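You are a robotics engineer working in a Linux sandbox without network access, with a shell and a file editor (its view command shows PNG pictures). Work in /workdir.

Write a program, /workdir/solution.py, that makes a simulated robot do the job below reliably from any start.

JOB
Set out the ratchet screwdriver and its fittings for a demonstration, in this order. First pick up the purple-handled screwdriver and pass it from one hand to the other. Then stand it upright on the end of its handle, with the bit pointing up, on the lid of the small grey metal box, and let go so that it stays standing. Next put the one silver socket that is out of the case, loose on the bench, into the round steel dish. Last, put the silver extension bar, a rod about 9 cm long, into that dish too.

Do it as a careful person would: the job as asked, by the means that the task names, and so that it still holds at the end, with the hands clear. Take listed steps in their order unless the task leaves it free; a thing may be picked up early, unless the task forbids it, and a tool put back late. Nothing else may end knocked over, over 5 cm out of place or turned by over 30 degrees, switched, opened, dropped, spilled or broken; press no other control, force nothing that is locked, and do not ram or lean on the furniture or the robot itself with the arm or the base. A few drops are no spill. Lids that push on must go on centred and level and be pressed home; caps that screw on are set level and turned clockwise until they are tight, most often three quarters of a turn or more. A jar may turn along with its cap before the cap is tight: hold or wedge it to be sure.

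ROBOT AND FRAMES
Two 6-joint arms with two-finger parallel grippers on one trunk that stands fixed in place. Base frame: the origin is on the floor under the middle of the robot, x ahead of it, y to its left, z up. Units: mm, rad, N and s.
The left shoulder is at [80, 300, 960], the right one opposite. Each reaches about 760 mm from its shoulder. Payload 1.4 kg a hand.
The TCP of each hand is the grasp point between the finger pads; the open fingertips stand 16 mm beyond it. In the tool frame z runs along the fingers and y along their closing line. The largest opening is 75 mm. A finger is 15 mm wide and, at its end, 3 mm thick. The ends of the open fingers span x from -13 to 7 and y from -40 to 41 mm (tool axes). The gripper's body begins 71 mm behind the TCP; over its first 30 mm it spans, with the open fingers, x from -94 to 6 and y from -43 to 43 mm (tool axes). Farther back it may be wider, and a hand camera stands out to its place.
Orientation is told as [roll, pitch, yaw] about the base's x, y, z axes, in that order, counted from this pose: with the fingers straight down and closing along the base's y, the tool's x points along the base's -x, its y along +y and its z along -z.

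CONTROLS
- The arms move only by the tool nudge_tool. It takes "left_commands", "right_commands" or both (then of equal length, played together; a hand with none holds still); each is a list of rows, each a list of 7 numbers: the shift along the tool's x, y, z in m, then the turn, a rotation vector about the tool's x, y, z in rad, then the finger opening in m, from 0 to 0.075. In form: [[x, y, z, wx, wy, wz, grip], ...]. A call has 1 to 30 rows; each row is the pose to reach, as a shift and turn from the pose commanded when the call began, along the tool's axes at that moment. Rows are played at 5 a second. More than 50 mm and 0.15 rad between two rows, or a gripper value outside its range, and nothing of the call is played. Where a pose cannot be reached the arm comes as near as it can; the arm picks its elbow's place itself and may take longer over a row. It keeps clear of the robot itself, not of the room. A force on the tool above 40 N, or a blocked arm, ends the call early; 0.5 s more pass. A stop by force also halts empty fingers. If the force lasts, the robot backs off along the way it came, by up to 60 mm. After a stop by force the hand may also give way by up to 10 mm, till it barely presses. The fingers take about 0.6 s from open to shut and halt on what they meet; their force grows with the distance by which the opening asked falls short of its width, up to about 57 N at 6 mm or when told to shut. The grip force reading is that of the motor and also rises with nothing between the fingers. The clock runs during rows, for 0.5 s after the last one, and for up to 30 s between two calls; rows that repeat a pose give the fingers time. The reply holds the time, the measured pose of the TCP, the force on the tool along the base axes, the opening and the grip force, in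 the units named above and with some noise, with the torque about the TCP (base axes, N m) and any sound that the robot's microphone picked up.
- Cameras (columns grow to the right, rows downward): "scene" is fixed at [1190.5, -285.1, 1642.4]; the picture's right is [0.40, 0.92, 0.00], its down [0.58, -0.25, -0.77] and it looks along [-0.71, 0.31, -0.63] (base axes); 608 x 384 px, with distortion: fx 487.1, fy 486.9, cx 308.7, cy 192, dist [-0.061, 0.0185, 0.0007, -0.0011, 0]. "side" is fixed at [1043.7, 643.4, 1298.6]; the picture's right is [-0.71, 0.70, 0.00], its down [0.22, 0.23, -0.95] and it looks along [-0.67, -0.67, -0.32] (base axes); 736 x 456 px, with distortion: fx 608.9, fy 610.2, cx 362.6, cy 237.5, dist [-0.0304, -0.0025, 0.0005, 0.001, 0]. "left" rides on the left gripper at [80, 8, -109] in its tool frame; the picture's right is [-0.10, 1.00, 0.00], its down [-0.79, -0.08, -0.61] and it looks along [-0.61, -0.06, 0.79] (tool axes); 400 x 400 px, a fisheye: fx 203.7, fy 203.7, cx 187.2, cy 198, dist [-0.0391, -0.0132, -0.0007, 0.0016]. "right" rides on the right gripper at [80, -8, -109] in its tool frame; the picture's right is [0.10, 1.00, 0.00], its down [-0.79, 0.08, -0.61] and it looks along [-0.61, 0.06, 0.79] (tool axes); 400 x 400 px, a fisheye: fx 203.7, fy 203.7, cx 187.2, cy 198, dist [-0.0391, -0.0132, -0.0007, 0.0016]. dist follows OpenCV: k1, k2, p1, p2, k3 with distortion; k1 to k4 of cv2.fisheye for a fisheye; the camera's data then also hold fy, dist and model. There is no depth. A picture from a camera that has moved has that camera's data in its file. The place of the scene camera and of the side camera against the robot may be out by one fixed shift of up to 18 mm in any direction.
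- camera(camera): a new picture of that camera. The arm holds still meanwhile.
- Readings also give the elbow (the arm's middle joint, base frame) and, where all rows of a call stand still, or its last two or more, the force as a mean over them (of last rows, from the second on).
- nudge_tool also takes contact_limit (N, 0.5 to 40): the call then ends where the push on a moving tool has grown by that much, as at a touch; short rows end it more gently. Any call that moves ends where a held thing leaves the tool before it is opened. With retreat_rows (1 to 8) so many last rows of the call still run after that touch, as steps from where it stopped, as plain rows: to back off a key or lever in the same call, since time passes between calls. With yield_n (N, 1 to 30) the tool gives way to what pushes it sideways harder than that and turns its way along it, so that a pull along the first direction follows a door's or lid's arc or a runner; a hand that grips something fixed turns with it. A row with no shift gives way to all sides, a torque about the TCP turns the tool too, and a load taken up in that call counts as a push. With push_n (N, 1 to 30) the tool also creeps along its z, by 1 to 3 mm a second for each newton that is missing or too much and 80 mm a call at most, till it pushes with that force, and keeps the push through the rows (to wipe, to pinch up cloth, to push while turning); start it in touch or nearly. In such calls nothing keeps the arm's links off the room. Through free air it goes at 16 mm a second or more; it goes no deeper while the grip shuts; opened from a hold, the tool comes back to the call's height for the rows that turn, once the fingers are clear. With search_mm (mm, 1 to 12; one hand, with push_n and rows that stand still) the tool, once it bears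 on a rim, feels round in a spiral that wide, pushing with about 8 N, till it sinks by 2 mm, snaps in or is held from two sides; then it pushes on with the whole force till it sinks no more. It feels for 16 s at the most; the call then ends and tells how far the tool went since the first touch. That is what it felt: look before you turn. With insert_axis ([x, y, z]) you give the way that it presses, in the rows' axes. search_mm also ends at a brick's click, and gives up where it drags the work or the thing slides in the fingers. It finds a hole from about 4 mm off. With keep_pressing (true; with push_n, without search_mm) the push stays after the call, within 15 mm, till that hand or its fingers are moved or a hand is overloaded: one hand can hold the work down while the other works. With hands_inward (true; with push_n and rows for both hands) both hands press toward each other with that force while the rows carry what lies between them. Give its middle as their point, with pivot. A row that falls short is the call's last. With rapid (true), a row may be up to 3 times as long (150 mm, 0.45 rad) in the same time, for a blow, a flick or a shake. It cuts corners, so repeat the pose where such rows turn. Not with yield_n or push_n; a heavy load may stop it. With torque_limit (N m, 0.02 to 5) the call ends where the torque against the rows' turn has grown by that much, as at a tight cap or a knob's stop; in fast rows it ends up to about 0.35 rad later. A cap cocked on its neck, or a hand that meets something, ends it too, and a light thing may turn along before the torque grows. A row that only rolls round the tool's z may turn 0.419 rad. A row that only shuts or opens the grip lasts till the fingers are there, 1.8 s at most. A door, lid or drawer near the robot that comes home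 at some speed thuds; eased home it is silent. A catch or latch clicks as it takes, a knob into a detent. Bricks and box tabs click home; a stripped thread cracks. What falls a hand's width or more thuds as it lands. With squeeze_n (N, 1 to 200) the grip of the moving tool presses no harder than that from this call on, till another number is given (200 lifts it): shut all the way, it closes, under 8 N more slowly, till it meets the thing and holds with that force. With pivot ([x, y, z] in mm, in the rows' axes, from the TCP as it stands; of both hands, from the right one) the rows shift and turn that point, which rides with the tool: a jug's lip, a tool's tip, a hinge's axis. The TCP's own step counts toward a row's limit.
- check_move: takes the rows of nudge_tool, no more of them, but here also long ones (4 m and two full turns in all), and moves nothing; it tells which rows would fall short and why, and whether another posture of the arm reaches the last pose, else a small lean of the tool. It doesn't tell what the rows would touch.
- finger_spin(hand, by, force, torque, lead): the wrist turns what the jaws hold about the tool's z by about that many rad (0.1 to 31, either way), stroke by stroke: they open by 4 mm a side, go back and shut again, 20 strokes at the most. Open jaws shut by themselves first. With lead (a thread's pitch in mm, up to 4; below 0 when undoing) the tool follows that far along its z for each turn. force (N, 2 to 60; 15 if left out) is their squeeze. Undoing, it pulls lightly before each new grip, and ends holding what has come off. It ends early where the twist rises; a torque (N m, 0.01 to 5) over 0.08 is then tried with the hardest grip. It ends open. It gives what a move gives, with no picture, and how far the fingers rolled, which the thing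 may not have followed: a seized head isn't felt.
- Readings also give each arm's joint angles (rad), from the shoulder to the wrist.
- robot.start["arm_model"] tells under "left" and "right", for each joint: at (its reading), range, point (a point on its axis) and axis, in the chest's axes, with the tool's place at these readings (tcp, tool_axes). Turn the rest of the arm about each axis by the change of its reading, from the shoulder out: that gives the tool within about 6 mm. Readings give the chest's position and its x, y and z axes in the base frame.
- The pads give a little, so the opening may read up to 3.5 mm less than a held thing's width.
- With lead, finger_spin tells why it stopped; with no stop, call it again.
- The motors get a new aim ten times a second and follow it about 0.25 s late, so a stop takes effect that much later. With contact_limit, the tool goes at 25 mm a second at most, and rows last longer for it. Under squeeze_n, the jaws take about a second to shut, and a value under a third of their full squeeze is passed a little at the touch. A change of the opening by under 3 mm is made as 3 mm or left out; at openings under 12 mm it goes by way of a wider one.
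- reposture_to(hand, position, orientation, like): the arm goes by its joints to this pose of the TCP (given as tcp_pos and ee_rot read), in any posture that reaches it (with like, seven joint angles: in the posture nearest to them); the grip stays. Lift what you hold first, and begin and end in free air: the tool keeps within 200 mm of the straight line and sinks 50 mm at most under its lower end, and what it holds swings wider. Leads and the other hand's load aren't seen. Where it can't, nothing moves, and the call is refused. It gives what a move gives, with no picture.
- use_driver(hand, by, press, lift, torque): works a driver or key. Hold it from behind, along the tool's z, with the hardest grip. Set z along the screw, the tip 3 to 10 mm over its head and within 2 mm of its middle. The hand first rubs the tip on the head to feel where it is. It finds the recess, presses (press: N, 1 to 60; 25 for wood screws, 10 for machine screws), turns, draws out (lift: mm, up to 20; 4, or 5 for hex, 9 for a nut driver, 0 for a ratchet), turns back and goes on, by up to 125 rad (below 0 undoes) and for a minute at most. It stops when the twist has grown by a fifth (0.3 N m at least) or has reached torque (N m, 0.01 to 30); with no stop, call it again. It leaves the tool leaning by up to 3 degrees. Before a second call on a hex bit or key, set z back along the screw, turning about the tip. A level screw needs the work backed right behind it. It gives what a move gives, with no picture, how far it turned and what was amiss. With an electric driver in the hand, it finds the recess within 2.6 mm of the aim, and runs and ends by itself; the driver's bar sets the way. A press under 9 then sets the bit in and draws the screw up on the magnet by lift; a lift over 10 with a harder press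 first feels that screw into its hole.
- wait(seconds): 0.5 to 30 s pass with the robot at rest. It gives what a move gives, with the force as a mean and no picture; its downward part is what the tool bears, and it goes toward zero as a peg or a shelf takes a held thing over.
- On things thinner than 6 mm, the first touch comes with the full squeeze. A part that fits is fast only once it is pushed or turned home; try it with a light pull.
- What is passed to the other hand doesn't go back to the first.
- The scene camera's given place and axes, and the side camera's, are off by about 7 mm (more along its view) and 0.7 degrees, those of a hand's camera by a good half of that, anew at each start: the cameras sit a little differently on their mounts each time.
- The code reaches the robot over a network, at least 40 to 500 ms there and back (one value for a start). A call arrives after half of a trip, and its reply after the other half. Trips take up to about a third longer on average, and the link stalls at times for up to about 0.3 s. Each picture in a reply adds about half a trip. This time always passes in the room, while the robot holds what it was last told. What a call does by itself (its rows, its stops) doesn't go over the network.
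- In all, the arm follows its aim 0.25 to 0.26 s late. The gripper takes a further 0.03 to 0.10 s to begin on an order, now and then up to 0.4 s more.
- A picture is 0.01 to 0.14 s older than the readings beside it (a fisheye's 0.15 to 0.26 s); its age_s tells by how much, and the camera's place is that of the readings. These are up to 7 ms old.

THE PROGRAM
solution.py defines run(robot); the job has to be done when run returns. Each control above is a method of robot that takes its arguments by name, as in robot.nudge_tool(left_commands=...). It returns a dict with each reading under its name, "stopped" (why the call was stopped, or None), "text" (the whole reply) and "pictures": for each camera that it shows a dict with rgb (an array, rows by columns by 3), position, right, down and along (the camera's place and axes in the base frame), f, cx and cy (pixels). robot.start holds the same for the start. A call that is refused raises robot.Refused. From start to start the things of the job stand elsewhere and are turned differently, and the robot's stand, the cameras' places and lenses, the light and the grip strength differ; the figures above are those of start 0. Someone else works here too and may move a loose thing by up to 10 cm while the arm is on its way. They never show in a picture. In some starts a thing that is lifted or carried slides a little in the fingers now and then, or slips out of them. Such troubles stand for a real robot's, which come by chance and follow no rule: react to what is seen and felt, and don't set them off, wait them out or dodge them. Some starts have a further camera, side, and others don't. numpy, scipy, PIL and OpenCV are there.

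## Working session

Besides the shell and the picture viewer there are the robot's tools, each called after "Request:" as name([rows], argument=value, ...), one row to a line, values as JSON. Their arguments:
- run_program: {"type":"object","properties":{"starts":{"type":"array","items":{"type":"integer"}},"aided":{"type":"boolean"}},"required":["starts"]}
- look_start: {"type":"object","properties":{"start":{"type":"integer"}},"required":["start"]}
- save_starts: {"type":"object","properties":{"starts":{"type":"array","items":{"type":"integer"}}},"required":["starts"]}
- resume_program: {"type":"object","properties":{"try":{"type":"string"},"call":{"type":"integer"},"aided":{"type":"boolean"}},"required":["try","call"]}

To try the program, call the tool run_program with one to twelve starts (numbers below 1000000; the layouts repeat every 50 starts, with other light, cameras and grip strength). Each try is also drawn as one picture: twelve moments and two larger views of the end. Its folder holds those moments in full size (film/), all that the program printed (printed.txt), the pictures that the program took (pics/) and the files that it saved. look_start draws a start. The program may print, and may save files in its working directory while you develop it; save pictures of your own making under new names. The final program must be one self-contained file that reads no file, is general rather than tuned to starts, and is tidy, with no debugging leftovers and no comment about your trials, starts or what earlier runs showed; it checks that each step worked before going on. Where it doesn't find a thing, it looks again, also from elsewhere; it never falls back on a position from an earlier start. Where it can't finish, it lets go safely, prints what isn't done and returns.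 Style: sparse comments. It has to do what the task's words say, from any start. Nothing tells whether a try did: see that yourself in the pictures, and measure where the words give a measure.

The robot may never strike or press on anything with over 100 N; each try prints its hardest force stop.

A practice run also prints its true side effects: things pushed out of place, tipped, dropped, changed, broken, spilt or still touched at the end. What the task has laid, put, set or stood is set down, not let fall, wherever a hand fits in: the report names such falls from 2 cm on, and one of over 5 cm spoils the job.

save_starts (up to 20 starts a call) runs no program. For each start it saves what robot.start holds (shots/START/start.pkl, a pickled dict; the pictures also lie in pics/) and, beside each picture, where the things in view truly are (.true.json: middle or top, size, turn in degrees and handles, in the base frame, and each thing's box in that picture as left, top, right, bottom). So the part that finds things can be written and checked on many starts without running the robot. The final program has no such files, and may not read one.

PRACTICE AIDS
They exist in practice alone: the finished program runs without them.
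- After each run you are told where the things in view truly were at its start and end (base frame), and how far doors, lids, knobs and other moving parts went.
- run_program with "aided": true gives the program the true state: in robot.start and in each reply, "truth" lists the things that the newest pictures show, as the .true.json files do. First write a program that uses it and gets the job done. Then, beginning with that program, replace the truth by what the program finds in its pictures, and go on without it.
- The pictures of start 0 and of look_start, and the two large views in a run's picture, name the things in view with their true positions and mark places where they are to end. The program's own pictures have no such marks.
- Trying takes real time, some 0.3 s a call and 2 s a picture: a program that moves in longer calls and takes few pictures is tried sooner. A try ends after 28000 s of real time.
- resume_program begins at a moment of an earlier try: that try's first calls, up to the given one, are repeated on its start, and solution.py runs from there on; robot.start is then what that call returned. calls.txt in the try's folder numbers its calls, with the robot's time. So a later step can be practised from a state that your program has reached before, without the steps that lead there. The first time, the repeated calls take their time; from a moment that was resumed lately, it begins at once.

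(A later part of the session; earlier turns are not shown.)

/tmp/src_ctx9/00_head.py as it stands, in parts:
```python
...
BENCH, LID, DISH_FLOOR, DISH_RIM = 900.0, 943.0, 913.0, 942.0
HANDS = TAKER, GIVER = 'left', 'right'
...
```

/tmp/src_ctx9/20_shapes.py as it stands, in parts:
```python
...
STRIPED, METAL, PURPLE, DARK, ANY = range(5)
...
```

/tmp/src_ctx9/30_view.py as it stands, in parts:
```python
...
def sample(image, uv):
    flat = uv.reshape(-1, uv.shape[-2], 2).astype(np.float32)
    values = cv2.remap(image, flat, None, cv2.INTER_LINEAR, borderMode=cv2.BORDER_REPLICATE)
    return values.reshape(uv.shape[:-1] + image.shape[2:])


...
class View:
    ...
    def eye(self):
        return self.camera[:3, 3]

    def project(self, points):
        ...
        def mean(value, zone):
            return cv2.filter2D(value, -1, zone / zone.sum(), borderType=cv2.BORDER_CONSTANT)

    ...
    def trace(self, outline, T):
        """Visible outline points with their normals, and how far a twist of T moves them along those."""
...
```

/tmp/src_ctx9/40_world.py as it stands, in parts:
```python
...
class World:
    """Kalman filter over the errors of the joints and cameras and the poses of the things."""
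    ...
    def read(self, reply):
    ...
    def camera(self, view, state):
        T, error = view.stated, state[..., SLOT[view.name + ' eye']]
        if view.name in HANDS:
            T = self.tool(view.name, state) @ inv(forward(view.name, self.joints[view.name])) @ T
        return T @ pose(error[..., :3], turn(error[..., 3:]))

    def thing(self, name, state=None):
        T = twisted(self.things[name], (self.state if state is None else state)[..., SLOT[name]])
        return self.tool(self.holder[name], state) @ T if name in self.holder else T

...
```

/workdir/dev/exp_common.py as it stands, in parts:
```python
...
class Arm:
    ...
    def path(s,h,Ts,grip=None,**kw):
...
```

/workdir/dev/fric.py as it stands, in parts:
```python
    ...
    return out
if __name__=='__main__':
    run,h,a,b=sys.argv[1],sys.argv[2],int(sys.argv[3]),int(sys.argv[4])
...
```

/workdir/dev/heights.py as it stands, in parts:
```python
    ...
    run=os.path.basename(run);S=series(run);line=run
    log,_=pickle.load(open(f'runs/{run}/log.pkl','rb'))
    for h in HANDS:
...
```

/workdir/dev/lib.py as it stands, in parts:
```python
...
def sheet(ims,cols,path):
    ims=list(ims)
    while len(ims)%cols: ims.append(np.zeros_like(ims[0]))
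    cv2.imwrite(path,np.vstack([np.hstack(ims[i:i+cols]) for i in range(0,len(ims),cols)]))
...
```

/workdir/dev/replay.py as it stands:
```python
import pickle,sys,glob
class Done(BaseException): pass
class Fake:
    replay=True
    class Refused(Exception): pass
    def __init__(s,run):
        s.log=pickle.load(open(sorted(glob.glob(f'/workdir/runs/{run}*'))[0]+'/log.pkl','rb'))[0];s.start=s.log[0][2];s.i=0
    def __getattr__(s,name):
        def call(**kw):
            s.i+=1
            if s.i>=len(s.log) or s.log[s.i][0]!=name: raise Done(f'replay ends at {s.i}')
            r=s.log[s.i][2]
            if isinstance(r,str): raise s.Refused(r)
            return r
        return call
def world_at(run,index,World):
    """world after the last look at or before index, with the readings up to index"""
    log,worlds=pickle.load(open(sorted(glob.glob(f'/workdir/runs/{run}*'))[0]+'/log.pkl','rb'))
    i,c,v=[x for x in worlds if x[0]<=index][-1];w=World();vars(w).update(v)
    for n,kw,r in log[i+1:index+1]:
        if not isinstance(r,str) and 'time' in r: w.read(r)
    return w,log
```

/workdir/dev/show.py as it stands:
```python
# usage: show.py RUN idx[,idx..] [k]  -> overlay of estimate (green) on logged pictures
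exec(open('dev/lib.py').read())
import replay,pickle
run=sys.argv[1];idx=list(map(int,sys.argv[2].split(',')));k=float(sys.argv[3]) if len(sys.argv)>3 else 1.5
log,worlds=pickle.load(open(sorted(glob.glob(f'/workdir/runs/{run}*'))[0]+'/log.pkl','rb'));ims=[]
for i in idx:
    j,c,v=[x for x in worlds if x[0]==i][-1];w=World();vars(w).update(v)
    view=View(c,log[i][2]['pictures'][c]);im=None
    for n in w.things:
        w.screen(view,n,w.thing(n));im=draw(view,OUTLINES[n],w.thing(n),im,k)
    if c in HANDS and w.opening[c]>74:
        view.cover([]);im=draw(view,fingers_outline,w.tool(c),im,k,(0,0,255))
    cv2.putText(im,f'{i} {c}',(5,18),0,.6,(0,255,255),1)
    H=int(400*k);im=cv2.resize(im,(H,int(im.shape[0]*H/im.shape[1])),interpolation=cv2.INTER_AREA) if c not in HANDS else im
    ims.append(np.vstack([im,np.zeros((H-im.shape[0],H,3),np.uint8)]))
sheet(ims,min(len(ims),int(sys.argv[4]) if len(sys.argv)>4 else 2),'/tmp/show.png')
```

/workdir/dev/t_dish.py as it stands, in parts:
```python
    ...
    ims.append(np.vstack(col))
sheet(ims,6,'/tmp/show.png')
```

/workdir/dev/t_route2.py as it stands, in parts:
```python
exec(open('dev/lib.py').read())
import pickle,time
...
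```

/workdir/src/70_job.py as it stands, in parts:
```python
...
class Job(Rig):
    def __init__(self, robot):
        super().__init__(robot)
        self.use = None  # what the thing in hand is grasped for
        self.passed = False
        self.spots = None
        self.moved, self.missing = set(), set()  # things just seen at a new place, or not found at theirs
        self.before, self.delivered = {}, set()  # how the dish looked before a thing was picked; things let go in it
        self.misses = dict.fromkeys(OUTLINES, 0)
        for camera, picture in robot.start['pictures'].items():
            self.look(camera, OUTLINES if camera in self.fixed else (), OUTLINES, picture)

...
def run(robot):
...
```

```bash
cd /workdir && cat > /tmp/d.py <<'E'
exec(open('dev/lib.py').read())
import pickle
def crop(run,i,half=95,k=260):
    log,worlds=pickle.load(open(f'runs/{run}/log.pkl','rb'))
    j,c,v=[x for x in worlds if x[0]==i][-1];w=World();vars(w).update(v)
    view=View(c,log[i][2]['pictures'][c]);view.camera=w.camera(view,w.state)
    d=w.thing('dish')[:3,3];uv=view.project(d+np.array([[x,y,z] for x in(-80,80) for y in (-80,80) for z in (0,42)]))
    m=uv.mean(0);h=np.ptp(uv,axis=0).max()/2
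    M=np.array([[k/2/h,0,k/2-m[0]*k/2/h],[0,k/2/h,k/2-m[1]*k/2/h]])
    im=cv2.warpAffine(log[i][2]['pictures'][c]['rgb'][...,::-1].astype(np.uint8),M,(k,k),flags=cv2.INTER_CUBIC)
    cv2.putText(im,f'{run[-3:]} {i} {c}',(5,15),0,.5,(0,255,255),1);return im
if __name__=='__main__' or 1:
    import sys
    ims=[crop(a.split(':')[0],int(i)) for a in sys.argv[1:] for i in a.split(':')[1].split(',')]
    sheet(ims,min(len(ims),5),'/tmp/show.png')
E
sed -n '/stow socket/,$p' runs/038_start212/trace.txt | grep -E 'novelty|plan_release|\] (deliver|release|stowed)|^ *o ' | sed -E 's/\| (box|driver) [0-9.]+ \[[^]]*\]//g; s/ tilt.*z9[0-9.]*//' | cut -c1-140 | sed -n '/deliver/,$p' | head -48
```

```text
 [110 t206] deliver left socket
   o 111 scene  | dish 0.82 [ 3.2  1.5 -0.1] 0.1s
  * plan_release [ -0.23   1.15  -0.41 -42.15  26.51  22.5 ] 28.9
  o 114 scene  | dish 0.78 [ 3.2  1.5 -0.1]  | bar 0.67 [ 1.2  0.9 -0.4] | socket 0.00 [0.8 0.4 0.1] 0.2s
  o 115 right  | dish 0.78 [ 3.2  1.4 -0.1]  | bar 0.81 [ 1.3  0.9 -0.4] | socket 0.00 [0.9 0.4 0.1] 0.1s
  o 116 left  | dish 0.77 [ 3.1  1.3 -0.1]  | bar 0.00 [ 1.2  0.9 -0.4] | socket 0.00 [1.1 1.3 1.2] 0.2s
  * plan_release [ -0.24   1.14  -0.42 -44.64  21.59  21.05] 28.6
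  o 122 left  | dish 0.62 [ 3.   1.3 -0.1]  | bar 0.00 [ 1.2  0.9 -0.4] | socket 0.48 [ 2.8  1.5 -1. ] 0.2s
  [126 t236] release left socket
 [128 t240] stowed socket
   o 130 scene  | dish 0.84 [ 3.1  1.3 -0.1] 0.1s
  * novelty 0.196
 [130 t247] stowed bar
  o 131 scene  | dish 0.84 [ 3.1  1.3 -0.1] 0.1s
  o 132 scene  | dish 0.84 [ 3.1  1.3 -0. ] | bar 0.65 [ 1.1  0.9 -0.4] 0.4s
  o 135 left  | dish 0.79 [ 3.1  1.3 -0. ]  | bar 0.72 [ 1.3  0.9 -0.4] | socket 0.00 [-23.6  18.    2.5] 0.3s
  o 138 left  | dish 0.71 [ 3.   1.3 -0. ]  | bar 0.71 [ 1.3  0.9 -0.4] | socket 0.00 [-23.6  18.    2.5] 0.4s
  o 140 left  | dish 0.00 [ 3.   1.3 -0. ]  | bar 0.72 [ 1.3  0.9 -0.4] | socket 0.00 [-23.6  18.    2.5] 0.3s
  o 145 left  | dish 0.80 [ 3.   1.3 -0. ]  | bar 0.00 [0.3 1.2 1. ] | socket 0.00 [-23.6  18.    2.5] 0.1s
 [145 t272] deliver left bar
   o 146 scene  | dish 0.84 [ 3.   1.3 -0. ] 0.1s
  * plan_release [-0.29  1.14 -1.2  -9.06  7.01 29.16] 37.1
  o 149 scene  | dish 0.81 [ 2.9  1.2 -0. ]  | bar 0.85 [2.4 0.4 2.8] | socket 0.00 [-23.6  18.    2.5] 0.2s
  o 150 right  | dish 0.00 [ 2.9  1.2 -0. ]  | bar 0.00 [2.4 0.5 2.8] | socket 0.00 [-23.6  18.    2.5] 0.3s
  o 151 left  | dish 0.81 [2.9 1.2 0. ]  | bar 0.00 [2.2 1.3 1.7] | socket 0.00 [-23.6  18.    2.5] 0.1s
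  * plan_release [-0.29  1.15 -1.2  -8.52  8.36 30.45] 38.2
  o 154 left  | dish 0.73 [2.8 1.2 0. ]  | bar 0.76 [2.9 0.3 0.6] | socket 0.00 [-23.6  18.    2.5] 0.1s
  [156 t294] release left bar
 [158 t298] stowed bar
   o 160 scene  | dish 0.84 [2.9 1.2 0. ] 0.1s
  * novelty 0.094
  o 161 left  | dish 0.76 [2.7 1.3 0.1]  0.3s
  o 162 right  | dish 0.00 [2.8 1.3 0.1]  0.3s
  o 163 scene  | dish 0.84 [2.8 1.4 0.1]  0.3s
```

```bash
cd /workdir && grep -m3 -A1 'dish_pictures' runs/038_start207/trace.txt | grep ' o ' | cut -c1-30; python /tmp/d.py 038_start207:118,126,128 038_start212:130,135,145,151,154,160,161; ls runs/038_start212/
```

```text
  o 98 scene | box 0.00 [0.9 3
   o 126 scene | box 0.00 [ 0.
   o 140 scene | box 0.00 [ 0.
calls.txt
film
film.png
log.pkl
ops.pkl
pics
printed.txt
solution.py
trace.txt
```

View /tmp/show.png

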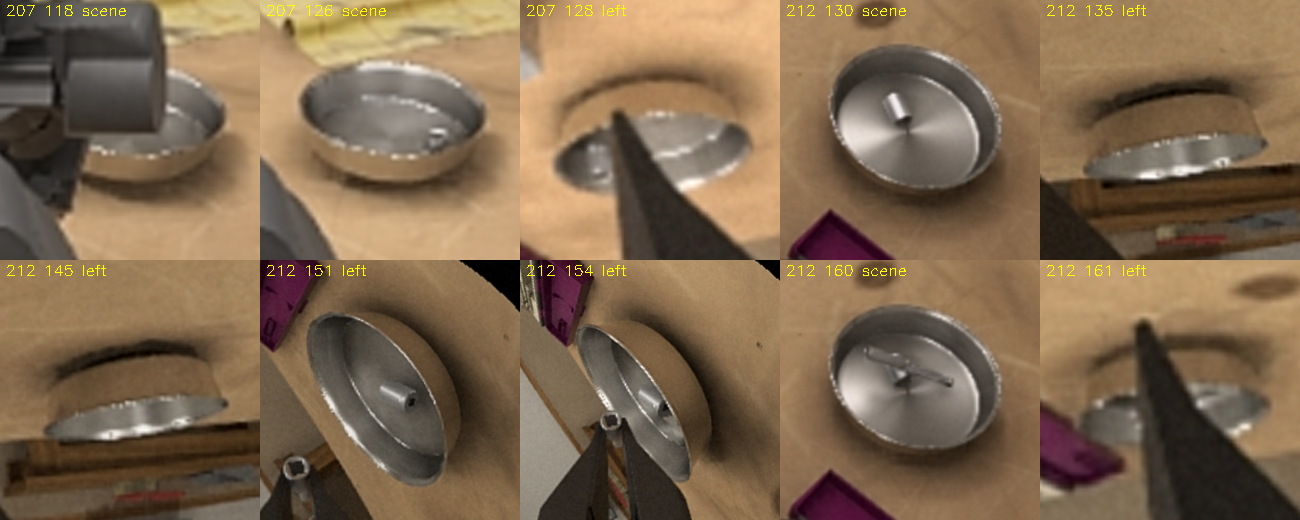

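```bash
cd /workdir && cat > dev/t_nov.py <<'E'
exec(open('dev/lib.py').read())
import pickle,re,os
NM={'socket':'thirteen millimetre socket','bar':'extension bar','dish':'steel parts dish'}
data=[]
for d in sorted(glob.glob('/workdir/runs/*')):
    no=int(d.split('/')[-1][:3])
    if no<17 or not os.path.exists(d+'/log.pkl'): continue
    tr=open(d+'/trace.txt').read()
    groups=[[(int(i),c) for i,c in re.findall(r' o (\d+) (\w+)',g)] for g in re.findall(r'\] dish_pictures\n((?: *(?:\. |TEXT).*\n)*(?: *o .*\n)+)',tr)]
    if len(groups)<2: continue
    log,worlds=pickle.load(open(d+'/log.pkl','rb'));W={x[0]:x[2] for x in worlds}
    rec=[]
    for g in groups:
        e={};T={}
        for i,c in g:
            if c in HANDS or c in e: break
            w=World();vars(w).update(W[i])
            if 'dish' not in w.things: continue
            view=View(c,log[i][2]['pictures'][c]);view.camera=w.camera(view,w.state);dish=w.thing('dish')
            x,y=np.mgrid[-80:81:2,-80:81:2]
            e[c]=(sample(view.colours,view.project(np.dstack([x,y,0*x+DISH_RIM-BENCH])+dish[:3,3]))[...,DARK],dish[:3,3],view.eye.copy())
            T.update({t['name']:np.array(t['centre']) for t in log[i][2].get('truth',[])})
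        if NM['dish'] in T: rec.append((e,{n:T.get(NM[n]) for n in NM},g[0][0]))
    data.append((d.split('/')[-1],rec))
pickle.dump(data,open('/tmp/nov.pkl','wb'));print(len(data))
E
OMP_NUM_THREADS=1 python dev/t_nov.py; cat > /tmp/n2.py <<'E'
import pickle,numpy as np,cv2
np.set_printoptions(precision=3,suppress=True,linewidth=200)
data=pickle.load(open('/tmp/nov.pkl','rb'));x,y=np.mgrid[-80:81:2,-80:81:2];rho=np.hypot(x,y)
def nov(a,b,R):
    f=lambda d:(cv2.GaussianBlur(d,(0,0),.8)-cv2.GaussianBlur(d,(0,0),3))*(rho<R)
    old,new=f(a),f(b);n=np.ones((3,3))
    return cv2.GaussianBlur(np.maximum(new-cv2.dilate(old,n),cv2.erode(old,n)-new).clip(0),(0,0),3)
def inside(T): return {n for n in('socket','bar') if T[n] is not None and np.linalg.norm((T[n]-T['dish'])[:2])<70}
for R in (66,70,72):
    pos={'socket':[],'bar':[]};neg=[];err=[]
    for name,rec in data:
        for (e0,T0,i0),(e1,T1,i1) in zip(rec,rec[1:]):
            new=inside(T1)-inside(T0);best=None
            for c in e0:
                if c not in e1 or np.linalg.norm(e0[c][1]-e1[c][1])>10: continue
                m=nov(e0[c][0],e1[c][0],R)
                if not new:
                    if inside(T1)==inside(T0): neg.append((round(m.max(),3),name,i1,c))
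                else:
                    if c=='scene' and len(new)==1: pos[[*new][0]].append((round(m.max(),3),name,i1))
                    k=np.unravel_index(m.argmax(),m.shape);p=e1[c][1]+[x[k],y[k],42];eye=e1[c][2]
                    if new=={'socket'} and m.max()>.04: err.append((round(np.linalg.norm((eye+(p-eye)*(eye[2]-929)/(eye[2]-p[2])-T1['socket'])[:2])),c))
    print(R,'neg',len(neg),sorted(neg)[::-1][:6])
    for n in pos: print('  ',n,len(pos[n]),[p[0] for p in sorted(pos[n])[:12]],sorted(pos[n])[0])
    for c in('scene','side'): print('   err',c,np.percentile([e for e,k in err if k==c],[50,90,97,100]))
E
python /tmp/n2.py | sed 's/np.float[0-9]*//g'; python dev/show.py 038_start207 131 1.2 1
```

```text
71
66 neg 197 [((0.013), '037_start201', 151, 'scene'), ((0.008), '026_start170', 195, 'scene'), ((0.008), '026_start170', 181, 'scene'), ((0.007), '037_start201', 172, 'scene'), ((0.007), '037_start170', 128, 'scene'), ((0.007), '026_start170', 173, 'scene')]
   socket 70 [(0.042), (0.057), (0.058), (0.067), (0.07), (0.07), (0.076), (0.079), (0.082), (0.083), (0.086), (0.087)] ((0.042), '018_start15', 151)
   bar 68 [(0.002), (0.053), (0.055), (0.065), (0.065), (0.073), (0.074), (0.081), (0.087), (0.089), (0.094), (0.094)] ((0.002), '019_start54', 329)
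   err scene [10.5 20.  26.  29. ]
   err side [23.5 34.5 45.  47. ]
70 neg 197 [((0.013), '037_start201', 151, 'scene'), ((0.008), '026_start170', 195, 'scene'), ((0.008), '026_start170', 181, 'scene'), ((0.007), '037_start201', 172, 'scene'), ((0.007), '037_start170', 128, 'scene'), ((0.007), '026_start170', 173, 'scene')]
   socket 70 [(0.046), (0.058), (0.058), (0.07), (0.07), (0.074), (0.079), (0.08), (0.082), (0.083), (0.086), (0.087)] ((0.046), '018_start15', 151)
   bar 68 [(0.002), (0.053), (0.055), (0.065), (0.065), (0.073), (0.074), (0.081), (0.087), (0.089), (0.094), (0.094)] ((0.002), '019_start54', 329)
   err scene [11.   20.   26.93 29.  ]
   err side [23.5  40.5  47.05 51.  ]
72 neg 197 [((0.013), '037_start201', 151, 'scene'), ((0.008), '026_start170', 195, 'scene'), ((0.008), '026_start170', 181, 'scene'), ((0.007), '037_start201', 172, 'scene'), ((0.007), '037_start170', 128, 'scene'), ((0.007), '026_start170', 173, 'side')]
   socket 70 [(0.047), (0.058), (0.058), (0.07), (0.07), (0.075), (0.079), (0.082), (0.082), (0.083), (0.086), (0.087)] ((0.047), '018_start15', 151)
   bar 68 [(0.002), (0.053), (0.055), (0.065), (0.065), (0.073), (0.074), (0.081), (0.087), (0.089), (0.094), (0.094)] ((0.002), '019_start54', 329)
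   err scene [11.   20.   26.93 29.  ]
   err side [24.5  40.5  47.05 51.  ]
```

View /tmp/show.png

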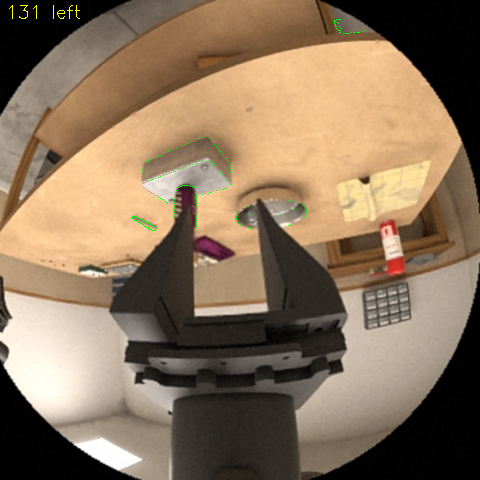

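```bash
cd /workdir && wc -l src/*.py && cat src/00_head.py src/10_arm.py
```

```text
   85 src/00_head.py
   75 src/10_arm.py
  129 src/20_shapes.py
  239 src/30_view.py
  255 src/40_world.py
  352 src/50_plan.py
  130 src/60_rig.py
  438 src/70_job.py
 1703 total
"""Pass the screwdriver between the hands, stand it on the box, and put the socket and the bar in the dish."""
import copy

import cv2
import numpy as np
from scipy.spatial.distance import cdist
from scipy.spatial.transform import Rotation

X, Y, Z = np.eye(3)
inv = np.linalg.inv
BENCH, LID, DISH_FLOOR, DISH_RIM = 900.0, 943.0, 913.0, 942.0
HANDS = TAKER, GIVER = 'left', 'right'
OTHER, SIDE = dict(left='right', right='left'), dict(left=1, right=-1)


class Trouble(Exception):
    pass


# ---------------------------------------------------------------- geometry

def turn(vector):
    vector = np.asarray(vector, float)
    return Rotation.from_rotvec(vector.reshape(-1, 3)).as_matrix().reshape(vector.shape + (3,))


def about(axis, angle):
    return turn(np.asarray(angle, float)[..., None] * axis)


def pose(place, axes=np.eye(3)):
    place = np.asarray(place, float)
    T = np.zeros(np.broadcast_shapes(place.shape[:-1], axes.shape[:-2]) + (4, 4))
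    T[..., :3, :3], T[..., :3, 3], T[..., 3, 3] = axes, place, 1
    return T


def apply(T, points):
    return points @ np.swapaxes(T[..., :3, :3], -1, -2) + T[..., None, :3, 3]


def shifted(T, step):
    return pose(T[..., :3, 3] + step, T[..., :3, :3])


def twisted(T, twist):
    return pose(T[..., :3, 3] + twist[..., :3], turn(twist[..., 3:]) @ T[..., :3, :3])


def twist_to(A, B):
    return np.r_[B[:3, 3] - A[:3, 3], Rotation.from_matrix(B[:3, :3] @ A[:3, :3].T).as_rotvec()]


def unit(v):
    return v / np.maximum(np.linalg.norm(v, axis=-1, keepdims=True), 1e-9)


def skew(v):
    return np.cross(np.eye(3), v)


def aligning(a, b):
    axis = np.cross(a, b)
    return turn(unit(axis) * np.arctan2(np.linalg.norm(axis), a @ b))


def squared(axis, toward):
    """Axes with z along axis and x as near to toward as can be."""
    y = unit(np.cross(axis, toward))
    return np.stack([np.cross(y, axis), y, axis], -1)


def grid(*ranges):
    return [g.ravel().astype(float) for g in np.meshgrid(*ranges, indexing='ij')]


def lying(x, y, z, yaw, slope=0.0):
    """Pose of a round thing whose own z runs along the bench."""
    return pose(np.stack(np.broadcast_arrays(x, y, z), -1), about(Z, yaw) @ about(Y, np.pi / 2 - slope))


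def doubt(shift, degrees):
    return np.diag(np.r_[shift * np.ones(3), np.radians(degrees) * np.ones(3)] ** 2)


# ---------------------------------------------------------------- arms

BASES = dict(left=np.array([60, 300, 960.0]), right=np.array([60, -300, 960.0]))
UPPER, FORE, WRIST, STRAIGHT = 264.0, 252.3, 73.8, 0.24
TCP = np.array([44, 0, 166.5])
LOWEST = np.array([-2.0, -1.2, 0.53, -1.47, -1.47, -1.98])
HIGHEST = np.array([2.0, 1.9, 2.6, 1.47, 1.47, 1.98])
# The arm's weight bends its joints: a fixed part, and a part for each mm of lever of the hand's centre of mass.
DROOP, SOFTNESS = np.radians([0, 0.31, 0, 0, 0, 0]), np.radians([0, 0.9, 0.3, 1.6, 9.8, 11.5]) / 1000
HEFT = np.array([-30, 0, -110.0])
WIDE = 75.0


def links(hand, q):
    """Frames of the upper arm, the forearm, the wrist and the tool."""
    yaw, shoulder, elbow, pitch, swing, roll = np.moveaxis(q, -1, 0)
    base = about(Z, yaw)
    upper = pose(BASES[hand] + 20 * base[..., 0], base @ about(Y, shoulder))
    fore = upper @ pose(UPPER * Z, about(Y, elbow - STRAIGHT))
    wrist = fore @ pose(FORE * Z, about(Y, pitch + STRAIGHT))
    return upper, fore, wrist, wrist @ pose(WRIST * Z, about(X, swing) @ about(Z, roll)) @ pose(TCP)


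def forward(hand, q):
    return links(hand, q)[3]


def inverse(hand, T):
    """Joint angles for a tool pose; beyond reach the elbow comes out past straight."""
    x, y, z = np.moveaxis(T[..., :3, 3] - T[..., :3, :3] @ TCP - BASES[hand], -1, 0)
    yaw = np.arctan2(y, x)
    M = about(Z, -yaw) @ T[..., :3, :3]
    dip = np.arctan2(M[..., 0, 2], M[..., 2, 2]) % (2 * np.pi)
    out, up = np.hypot(x, y) - 20 - WRIST * np.sin(dip), z - WRIST * np.cos(dip)
    cos = (out ** 2 + up ** 2 - UPPER ** 2 - FORE ** 2) / (2 * UPPER * FORE)
    bend = np.arccos(np.clip(cos, -1, 1)) - np.maximum(cos - 1, 0)
    shoulder = np.arctan2(out, up) - np.arctan2(FORE * np.sin(bend), UPPER + FORE * np.cos(bend))
    return np.stack([yaw, shoulder, bend + STRAIGHT, dip - shoulder - bend - STRAIGHT,
                     -np.arcsin(np.clip(M[..., 1, 2], -1, 1)), np.arctan2(M[..., 1, 0], M[..., 1, 1])], -1)


def rates(hand, q, point=np.zeros(3)):
    """The twist of a point of the tool for a turn of each joint."""
    T = forward(hand, q + 1e-4 * np.eye(7, 6)) @ pose(point)
    return np.array([twist_to(T[6], nudged) for nudged in T[:6]]) / 1e-4


def bearing(hand, point):
    return np.arctan2(point[1] - BASES[hand][1], point[0] - BASES[hand][0])


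def facing(place, yaw, pitch, roll=0.0):
    """Tool pose with the fingers raised by pitch from straight down, toward the bearing yaw."""
    return pose(place, about(Z, yaw) @ about(Y, np.pi - np.asarray(pitch)) @ about(Z, roll))


def finger_balls(side, opening):
    z = np.array([14.5, 10, 5, -1, -8, -16, -25, -35, -46, -58])
    r = np.interp(-z, [-15, 11, 26, 58], [1.5, 3.5, 6.5, 12])
    back = np.interp(-z, [-16, -9, 24, 40, 58], [-7, -13, -35, -48, -92])
    return np.vstack([np.c_[x, side * (opening / 2 + r), z, r] for x in np.linspace(7 - r, back + r, 3)])


def arm_parts(opening):
    """The arm as convex groups of balls (x, y, z, radius), each with the link that carries it."""
    parts = [(3, finger_balls(-1, opening)), (3, finger_balls(1, opening)),
             (3, [(x, y, -76, 14) for x in (-8, -44, -82) for y in (-30, 0, 30)]),
             (3, [(-44, 0, z, 31) for z in (-105, -135, -165)] + [(-80, 0, -100, 16)]),
             (3, [(x, 0, -120, 8) for x in (0, 25, 55)] + [(87, y, -116, 16) for y in (-8, 8)]),
             (2, [(0, 0, 0, 40), (0, 0, 37, 40), (-60, 0, WRIST, 46)]),
             (1, [(-55 * (1 - t), 0, FORE * t, 38) for t in np.linspace(0.2, 0.9, 6)]),
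             (0, [(0, 0, UPPER * t, 38) for t in np.linspace(0.1, 0.85, 5)] + [(0, 0, UPPER, 48)])]
    return [(link, np.array(balls, float)) for link, balls in parts]
```

```bash
cd /workdir && cat src/70_job.py
```

```text
# ---------------------------------------------------------------- the job

PARK = {hand: facing([330, 330 * SIDE[hand], 1090], -0.35 * SIDE[hand], 0.6) for hand in HANDS}
SURVEY = [(470, 150), (620, 130), (470, 400), (650, 350), (480, -30), (400, 560)]
GENTLY = 2


class Job(Rig):
    def __init__(self, robot):
        super().__init__(robot)
        self.use = None  # what the thing in hand is grasped for
        self.passed = False
        self.spots = None
        self.moved, self.missing = set(), set()  # things just seen at a new place, or not found at theirs
        self.before, self.delivered = {}, set()  # how the dish looked before a thing was picked; things let go in it
        self.misses = dict.fromkeys(OUTLINES, 0)
        for camera, picture in robot.start['pictures'].items():
            self.look(camera, OUTLINES if camera in self.fixed else (), OUTLINES, picture)

    def begin(self):
        for hand in HANDS:
            tool = self.world.tool(hand)
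            self.slide(hand, shifted(tool, [-8, 0, max(1015 - tool[2, 3], 0)]), 25)
        self.take_stock()
        self.know(*OUTLINES)

    def take_stock(self):
        for hand in HANDS:
            self.park(hand)
        for camera in self.fixed:
            self.look(camera, OUTLINES, OUTLINES)
        for hand in HANDS:
            self.look(hand, OUTLINES, OUTLINES, afresh=True)

    def park(self, hand):
        if apart_by(self.world.tool(hand), PARK[hand]) > 25:
            self.travel(hand, PARK[hand])
        if hand in self.upset:
            self.realign(hand)

    def glance(self, name, cameras):
        return any([name in self.look(camera, {'box', 'dish', name}, {name}) for camera in cameras])

    def peer(self, hand, target, name):
        """Take a close look at a place, and tell whether the thing is seen."""
        tool, cost = plan_view(self.world, hand, target, bearing(hand, target), 260, 0.8)
        if cost >= 100:
            return False
        self.travel(hand, tool)
        seen = name in self.look(hand, OUTLINES, {name})
        self.park(hand)
        return seen

    def find(self, name):
        """Look for a thing from afar, then from one place over the bench after another."""
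        world = self.world
        moved, self.moved = self.moved, set()
        if name in moved or self.glance(name, self.fixed):
            return
        free = [hand for hand in HANDS if not world.held_by(hand)]
        for hand in free:
            self.park(hand)
        if self.glance(name, free + self.fixed):
            return
        if any(self.peer(hand, np.array([x, y * SIDE[hand], BENCH]), name) for x, y in SURVEY for hand in free):
            return
        world.blanks[name].clear()
        if not self.glance(name, free + self.fixed) and name not in world.things:
            raise Trouble(f'the {name} is not to be found')

    def know(self, *names):
        for name in names:
            if name not in self.world.things:
                self.find(name)

    def recall(self, name):
        """Check on a thing that a hand may well be hiding."""
        self.glance(name, self.fixed)
        self.know(name)

    def miss(self, name, what):
        self.misses[name] += 1
        self.missing.add(name)
        self.world.blanks[name].append(self.world.thing(name)[:2, 3])
        raise Trouble(what)

    def confirm(self, name, *groups):
        """Make sure that a thing is where it was, with one group of cameras after another; tell all that was seen."""
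        world = self.world
        before, seen = world.thing(name), set()
        for group in groups:
            if name not in seen:
                seen = seen.union(*(self.look(camera, OUTLINES, {name}) for camera in group))
        if name not in seen and self.misses[name] < 3:
            self.miss(name, f'the {name} is not seen where it was')
        after = world.thing(name)
        if np.linalg.norm(after[:3, 3] - before[:3, 3]) > 18 or abs(after[:3, 2] @ before[:3, 2]) < 0.96:
            self.moved = {name}
            raise Trouble(f'the {name} is seen to lie elsewhere')
        return seen

    def feasible(self, plan, what):
        """The plan's choice; without one, the thing in hand is to be laid down and taken anew."""
        choice, cost = plan
        if cost >= 100:
            self.use = None
            raise Trouble(f'there is no room to {what}')
        return choice

    def pick(self, hand, name, use):
        world = self.world
        self.park(OTHER[hand])
        self.clasp(hand, OPENING[name])
        choice = self.feasible(plan_grasp(world, hand, name, use), f'take the {name}')
        axis = world.thing(name)[:3, 2]

        def hold(height):
            T = world.thing(name)
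            return backed(grasp(name, T, choice * [1, 1, 1, T[:3, 2] @ axis]), height)

        self.travel(hand, hold(60), name)
        self.confirm(name, [hand], self.fixed if self.misses[name] > 1 else ())
        self.slide(hand, hold(42))
        for height, within in ((25, 6), (10, 4)):
            self.lower(hand, hold(height), within)
            self.confirm(name, [hand], self.fixed, [OTHER[hand]])
        self.lower(hand, hold(0))
        self.seize(hand, name, use)
        self.slide(hand, backed(world.tool(hand), 60), within=8)
        self.feel(hand, name)

    def seize(self, hand, name, use):
        self.clasp(hand, 0)
        if not WIDTHS[name][0] < self.world.opening[hand] < WIDTHS[name][1]:
            self.clasp(hand, OPENING[name])
            self.miss(name, f'the {hand} hand has missed the {name}')
        self.world.grip(name, hand)
        self.delivered.discard(name)
        self.use = use

    def feel(self, hand, name):
        """See how the thing sits in the fingers now."""
        self.world.loosen(name, 3, 5)
        return name in self.look(hand, OUTLINES)

    def release(self, hand, name, opening, rest):
        self.world.put(name, rest, doubt(3, 3))
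        self.clasp(hand, opening)

    def relay(self, hand, name, taker, use):
        """Lay the thing down where the taker can get at it."""
        world = self.world
        self.park(OTHER[hand])
        choice = self.feasible(plan_relay(world, hand, name, taker, use), f'lay the {name} down')
        self.travel(hand, backed(on_bench(world, name, choice)[0], 60))
        self.feel(hand, name)
        tool, rest = on_bench(world, name, choice)
        self.lower(hand, backed(tool, 20), 6)
        self.lower(hand, tool)
        self.release(hand, name, OPENING[name], rest)
        self.slide(hand, backed(world.tool(hand), 60))
        self.look(hand, OUTLINES, {name})

    def hand_over(self):
        world = self.world
        self.park(TAKER)
        self.clasp(TAKER, WIDE)
        offer = self.feasible(plan_offer(world), 'offer the screwdriver')
        self.travel(GIVER, offer)
        self.slide(GIVER, offer, within=4)
        self.feel(GIVER, 'driver')

        def hold(back):
            choice = self.feasible(plan_take(world), 'take over the screwdriver')
            return second_hold(world, world.tool(GIVER), choice) @ pose(-back * Z)

        self.travel(TAKER, hold(80), 'driver')
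        for back, step, within in ((40, 12, 2.5), (0, 12, 2.5), (0, 6, 1.5)):
            if 'driver' not in self.look(TAKER, OUTLINES) and back:
                raise Trouble('the second hand does not see the screwdriver')
            self.slide(TAKER, hold(back), step, within)
        self.seize(TAKER, 'driver', 'stand')
        self.clasp(GIVER, 46)
        self.passed = True
        self.slide(GIVER, world.tool(GIVER) @ pose(-80 * Z))
        self.clasp(GIVER, WIDE)
        self.slide(TAKER, shifted(world.tool(TAKER), 15 * Z), within=6)
        self.feel(TAKER, 'driver')

    def watch_driver(self):
        """Make sure of how the screwdriver sits in the taker's fingers, or else have it taken anew."""
        self.world.loosen('driver', 2, 3)
        if not any('driver' in self.look(camera, OUTLINES) for camera in (GIVER, TAKER, *self.fixed)):
            self.use = None
            raise Trouble('the screwdriver is not seen in the fingers')

    def stand(self):
        world, self.passed = self.world, True
        self.park(GIVER)
        self.recall('box')
        spot, yaw = self.feasible(plan_stand(world, self.spots), 'stand the screwdriver')

        def upright(height):
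            return plumb(world, lid_point(world, spot) + height * Z, yaw)

        self.travel(TAKER, upright(45), 'box')
        self.slide(TAKER, upright(35), within=4)
        self.feel(TAKER, 'driver')
        for angle, height in ((1.0, 20), (2.1, 10), (1.57, 4)):
            tool, cost = plan_view(world, GIVER, lid_point(world, spot) + 90 * Z, yaw + angle, 240, 0.3)
            if cost < 100:
                self.travel(GIVER, tool)
            if 'driver' not in self.confirm('box', [GIVER], self.fixed, [TAKER]):
                self.watch_driver()
            self.slide(TAKER, upright(height), 6, 1.2)
        self.watch_driver()
        for _ in range(4):
            self.slide(TAKER, upright(3), 3, 0.8)
            self.slide(TAKER, upright(-1), 1.5)
            self.slide(TAKER, plumb(world, world.thing('driver')[:3, 3], yaw), 2, 0.7, 3)
            if self.poised():
                self.unload(TAKER, 'driver')
                if self.poised():
                    return self.let_stand()
        raise Trouble('the screwdriver does not come to stand upright')

    def poised(self):
        self.look(GIVER, OUTLINES)
        T = self.world.thing('driver')
        return np.hypot(*T[:2, 2]) < np.radians(1.5) and T[2, 3] < LID + 4

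    def let_stand(self):
        """Let go gently and draw back, unless the screwdriver has tipped against the hand."""
        world = self.world
        T = world.thing('driver')
        self.clasp(TAKER, 0, GENTLY)
        world.put('driver', pose([*T[:2, 3], LID], aligning(T[:3, 2], Z) @ T[:3, :3]), doubt(3, 3))
        for opening in (world.opening[TAKER] + 6, WIDE):
            self.clasp(TAKER, opening, GENTLY)
        if 'driver' not in self.look(GIVER, OUTLINES):
            self.catch()
        self.slide(TAKER, withdrawn(world.tool(TAKER)), 8)
        self.check_driver()

    def catch(self):
        """Take hold of the screwdriver again if it looks more like leaning on the hand than like standing."""
        world = self.world
        self.look(TAKER, {'box'})
        if not self.view.usable:
            return
        tipped, lean = copy.deepcopy(world), 0.35 * np.cross(world.tool(TAKER)[:3, 2], Z)
        tipped.put('driver', twisted(world.thing('driver'), np.r_[0, 0, 0, lean]), doubt(3, 3))
        match, tipped = tipped.attempt(self.view, 'driver')
        if match > world.attempt(self.view, 'driver')[0] and tipped.thing('driver')[2, 2] < 0.98:
            world.put('driver', tipped.thing('driver'), doubt(3, 3))
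            self.seize(TAKER, 'driver', None)
            self.slide(TAKER, shifted(world.tool(TAKER), 30 * Z))
            raise Trouble('the screwdriver has tipped against the hand')

    def check_driver(self):
        self.clear()
        self.know('box')
        if not self.glance('driver', [*HANDS, *self.fixed]):
            self.world.forget('driver')

    def standing(self):
        world = self.world
        if not self.passed or 'driver' in world.holder or 'driver' not in world.things:
            return False
        T = world.thing('driver')
        return T[2, 2] > 0.98 and distance('box', world.thing('box'), T[:3, 3] - 15 * Z) < 0

    def set_driver(self):
        world = self.world
        self.know('box')
        self.spots = self.spots or plan_spots(world)
        for _ in range(10):
            hand, use = (TAKER, 'stand') if self.passed else (GIVER, 'offer')
            if 'driver' not in world.holder:
                self.find('driver')
                if self.standing():
                    return
                if plan_grasp(alone(world, hand), hand, 'driver', use)[1] >= 100:
                    use = None
                    if not self.passed and plan_grasp(alone(world, hand), hand, 'driver')[1] >= 100:
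                        hand = TAKER
                self.pick(hand, 'driver', use)
            elif self.use == 'offer':
                self.hand_over()
            elif self.use == 'stand':
                self.stand()
                if self.standing():
                    return
            else:
                self.relay(world.holder['driver'], 'driver', hand, use)
        raise Trouble('the screwdriver cannot be taken the right way')

    def deliver(self, hand, name):
        world = self.world
        self.park(OTHER[hand])
        self.recall('dish')
        choice = self.feasible(plan_release(world, hand, name), 'reach the dish')
        self.travel(hand, backed(over_dish(world, name, choice)[0], 50), 'dish')
        world.loosen(name, 3, 5)
        self.confirm('dish', [*self.fixed, OTHER[hand], hand])
        choice = self.feasible(plan_release(world, hand, name), 'reach the dish')
        self.travel(hand, backed(over_dish(world, name, choice)[0], 30), 'dish')
        self.slide(hand, backed(over_dish(world, name, choice)[0], 18), 10, 4)
        self.look(hand, OUTLINES)
        self.lower(hand, over_dish(world, name, choice)[0])
        rest = world.thing(name)
        if cdist(apply(rest, np.vstack(skin(name)))[:, :2], world.thing('dish')[None, :2, 3]).max() > 72:
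            raise Trouble(f'the {name} is not within the rim of the dish')
        rest[2, 3] = DISH_FLOOR + RESTS[name]
        self.release(hand, name, LETTING_GO[name], rest)
        self.delivered.add(name)
        self.slide(hand, backed(world.tool(hand), 60), 10)

    def dish_pictures(self):
        """The detail inside the dish for each camera that sees it, with the hands parked."""
        for hand in HANDS:
            self.park(hand)
        for cameras in (self.fixed, HANDS):
            pictures = {camera: (self.view.detail(self.world.thing('dish')), self.world.thing('dish'))
                        for camera in cameras if 'dish' in self.look(camera, {'box', 'dish'})}
            if pictures:
                break
        return pictures

    def stowed(self, name):
        """Whether a thing that has left the hand is in the dish: new detail shows there, and it lies nowhere else."""
        delivered, before = name in self.delivered, self.before.get(name)
        if before is None or (name in self.world.things and not delivered):
            return False
        after = self.dish_pictures()
        new = any(novelty(*before[camera], *after[camera]) > 0.06 for camera in after if camera in before)
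        return (new and delivered) or (not self.glance(name, [*self.fixed, *HANDS]) and (new or delivered))

    def stow(self, name):
        world = self.world
        self.know('dish')
        for _ in range(8):
            hand = world.holder.get(name)
            if hand and self.use == 'dish':
                self.deliver(hand, name)
            elif hand:
                self.relay(hand, name, OTHER[hand], None)
            elif self.stowed(name):
                return
            else:
                if name not in self.before:
                    self.before[name] = self.dish_pictures()
                self.find(name)
                _, hand, direct = plan_stow(world, name)
                for viewer in HANDS:
                    if not hand and self.peer(viewer, world.thing(name)[:3, 3], name):
                        _, hand, direct = plan_stow(world, name)
                if not hand:
                    self.miss(name, f'neither hand can get at the {name}')
                self.pick(hand, name, 'dish' if direct else None)
        raise Trouble(f'the {name} does not get into the dish')

    def clear(self):
        """Draw the empty hands back from whatever they are at, and park them."""
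        world = self.world
        for hand in HANDS:
            tool = world.tool(hand)
            if world.held_by(hand) or apart_by(tool, PARK[hand]) < 25:
                continue
            self.clasp(hand, self.gape[hand])
            ways = [backed(tool, 55), withdrawn(tool), tool @ pose(-70 * Z)]
            paths = [twisted(tool, np.linspace(0, twist_to(tool, way), 4)[1:, None]) for way in ways]
            costs = [sum(strain(world, hand, [T], world.opening[hand])[0] for T in path) for path in paths]
            if min(costs) < 1000:
                self.slide(hand, ways[np.argmin(costs)])
        for hand in HANDS:
            if not world.held_by(hand):
                self.park(hand)

    def finish(self):
        """Check with the hands clear that the screwdriver still stands."""
        self.check_driver()
        if not self.standing():
            self.set_driver()
            self.clear()

    def abandon(self):
        for name, hand in list(self.world.holder.items()):
            self.relay(hand, name, hand, None)
        self.clear()

    def regroup(self, thoroughly):
        """After trouble: get the hands clear, give up what was believed in vain, and look again."""
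        world = self.world
        self.clear()
        while self.missing:
            name = self.missing.pop()
            if name not in world.holder:
                world.forget(name)
        if thoroughly and not world.holder:
            self.take_stock()

    def persist(self, step, *arguments):
        """Try a step until it works, and tell whether it did."""
        for attempt in range(12):
            try:
                if attempt:
                    self.regroup(attempt % 4 == 3)
                step(*arguments)
                return True
            except (Trouble, self.robot.Refused) as trouble:
                print(f'Trouble: {trouble}.')
        return False


def novelty(old, dish_then, new, dish_now):
    """How strongly some patch differs between two pictures of the inside of the dish, if that has stayed in place."""
    if np.linalg.norm(dish_now[:3, 3] - dish_then[:3, 3]) > 10:
        return 0.0
    near = np.ones((3, 3))
    excess = np.maximum(new - cv2.dilate(old, near), cv2.erode(old, near) - new)
    return cv2.GaussianBlur(excess.clip(0), (0, 0), 3).max()


def run(robot):
    job = Job(robot)
    steps = [('finding the things', job.begin),
             ('passing the screwdriver and standing it on the box', job.set_driver),
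             ('putting the socket in the dish', job.stow, 'socket'),
             ('putting the extension bar in the dish', job.stow, 'bar'),
             ('leaving the screwdriver standing with the hands clear', job.finish)]
    while steps and job.persist(*steps[0][1:]):
        steps.pop(0)
    if steps:
        job.persist(job.abandon)
        print('Not done: ' + '; '.join(step[0] for step in steps) + '.')
    else:
        print('Done.')
```

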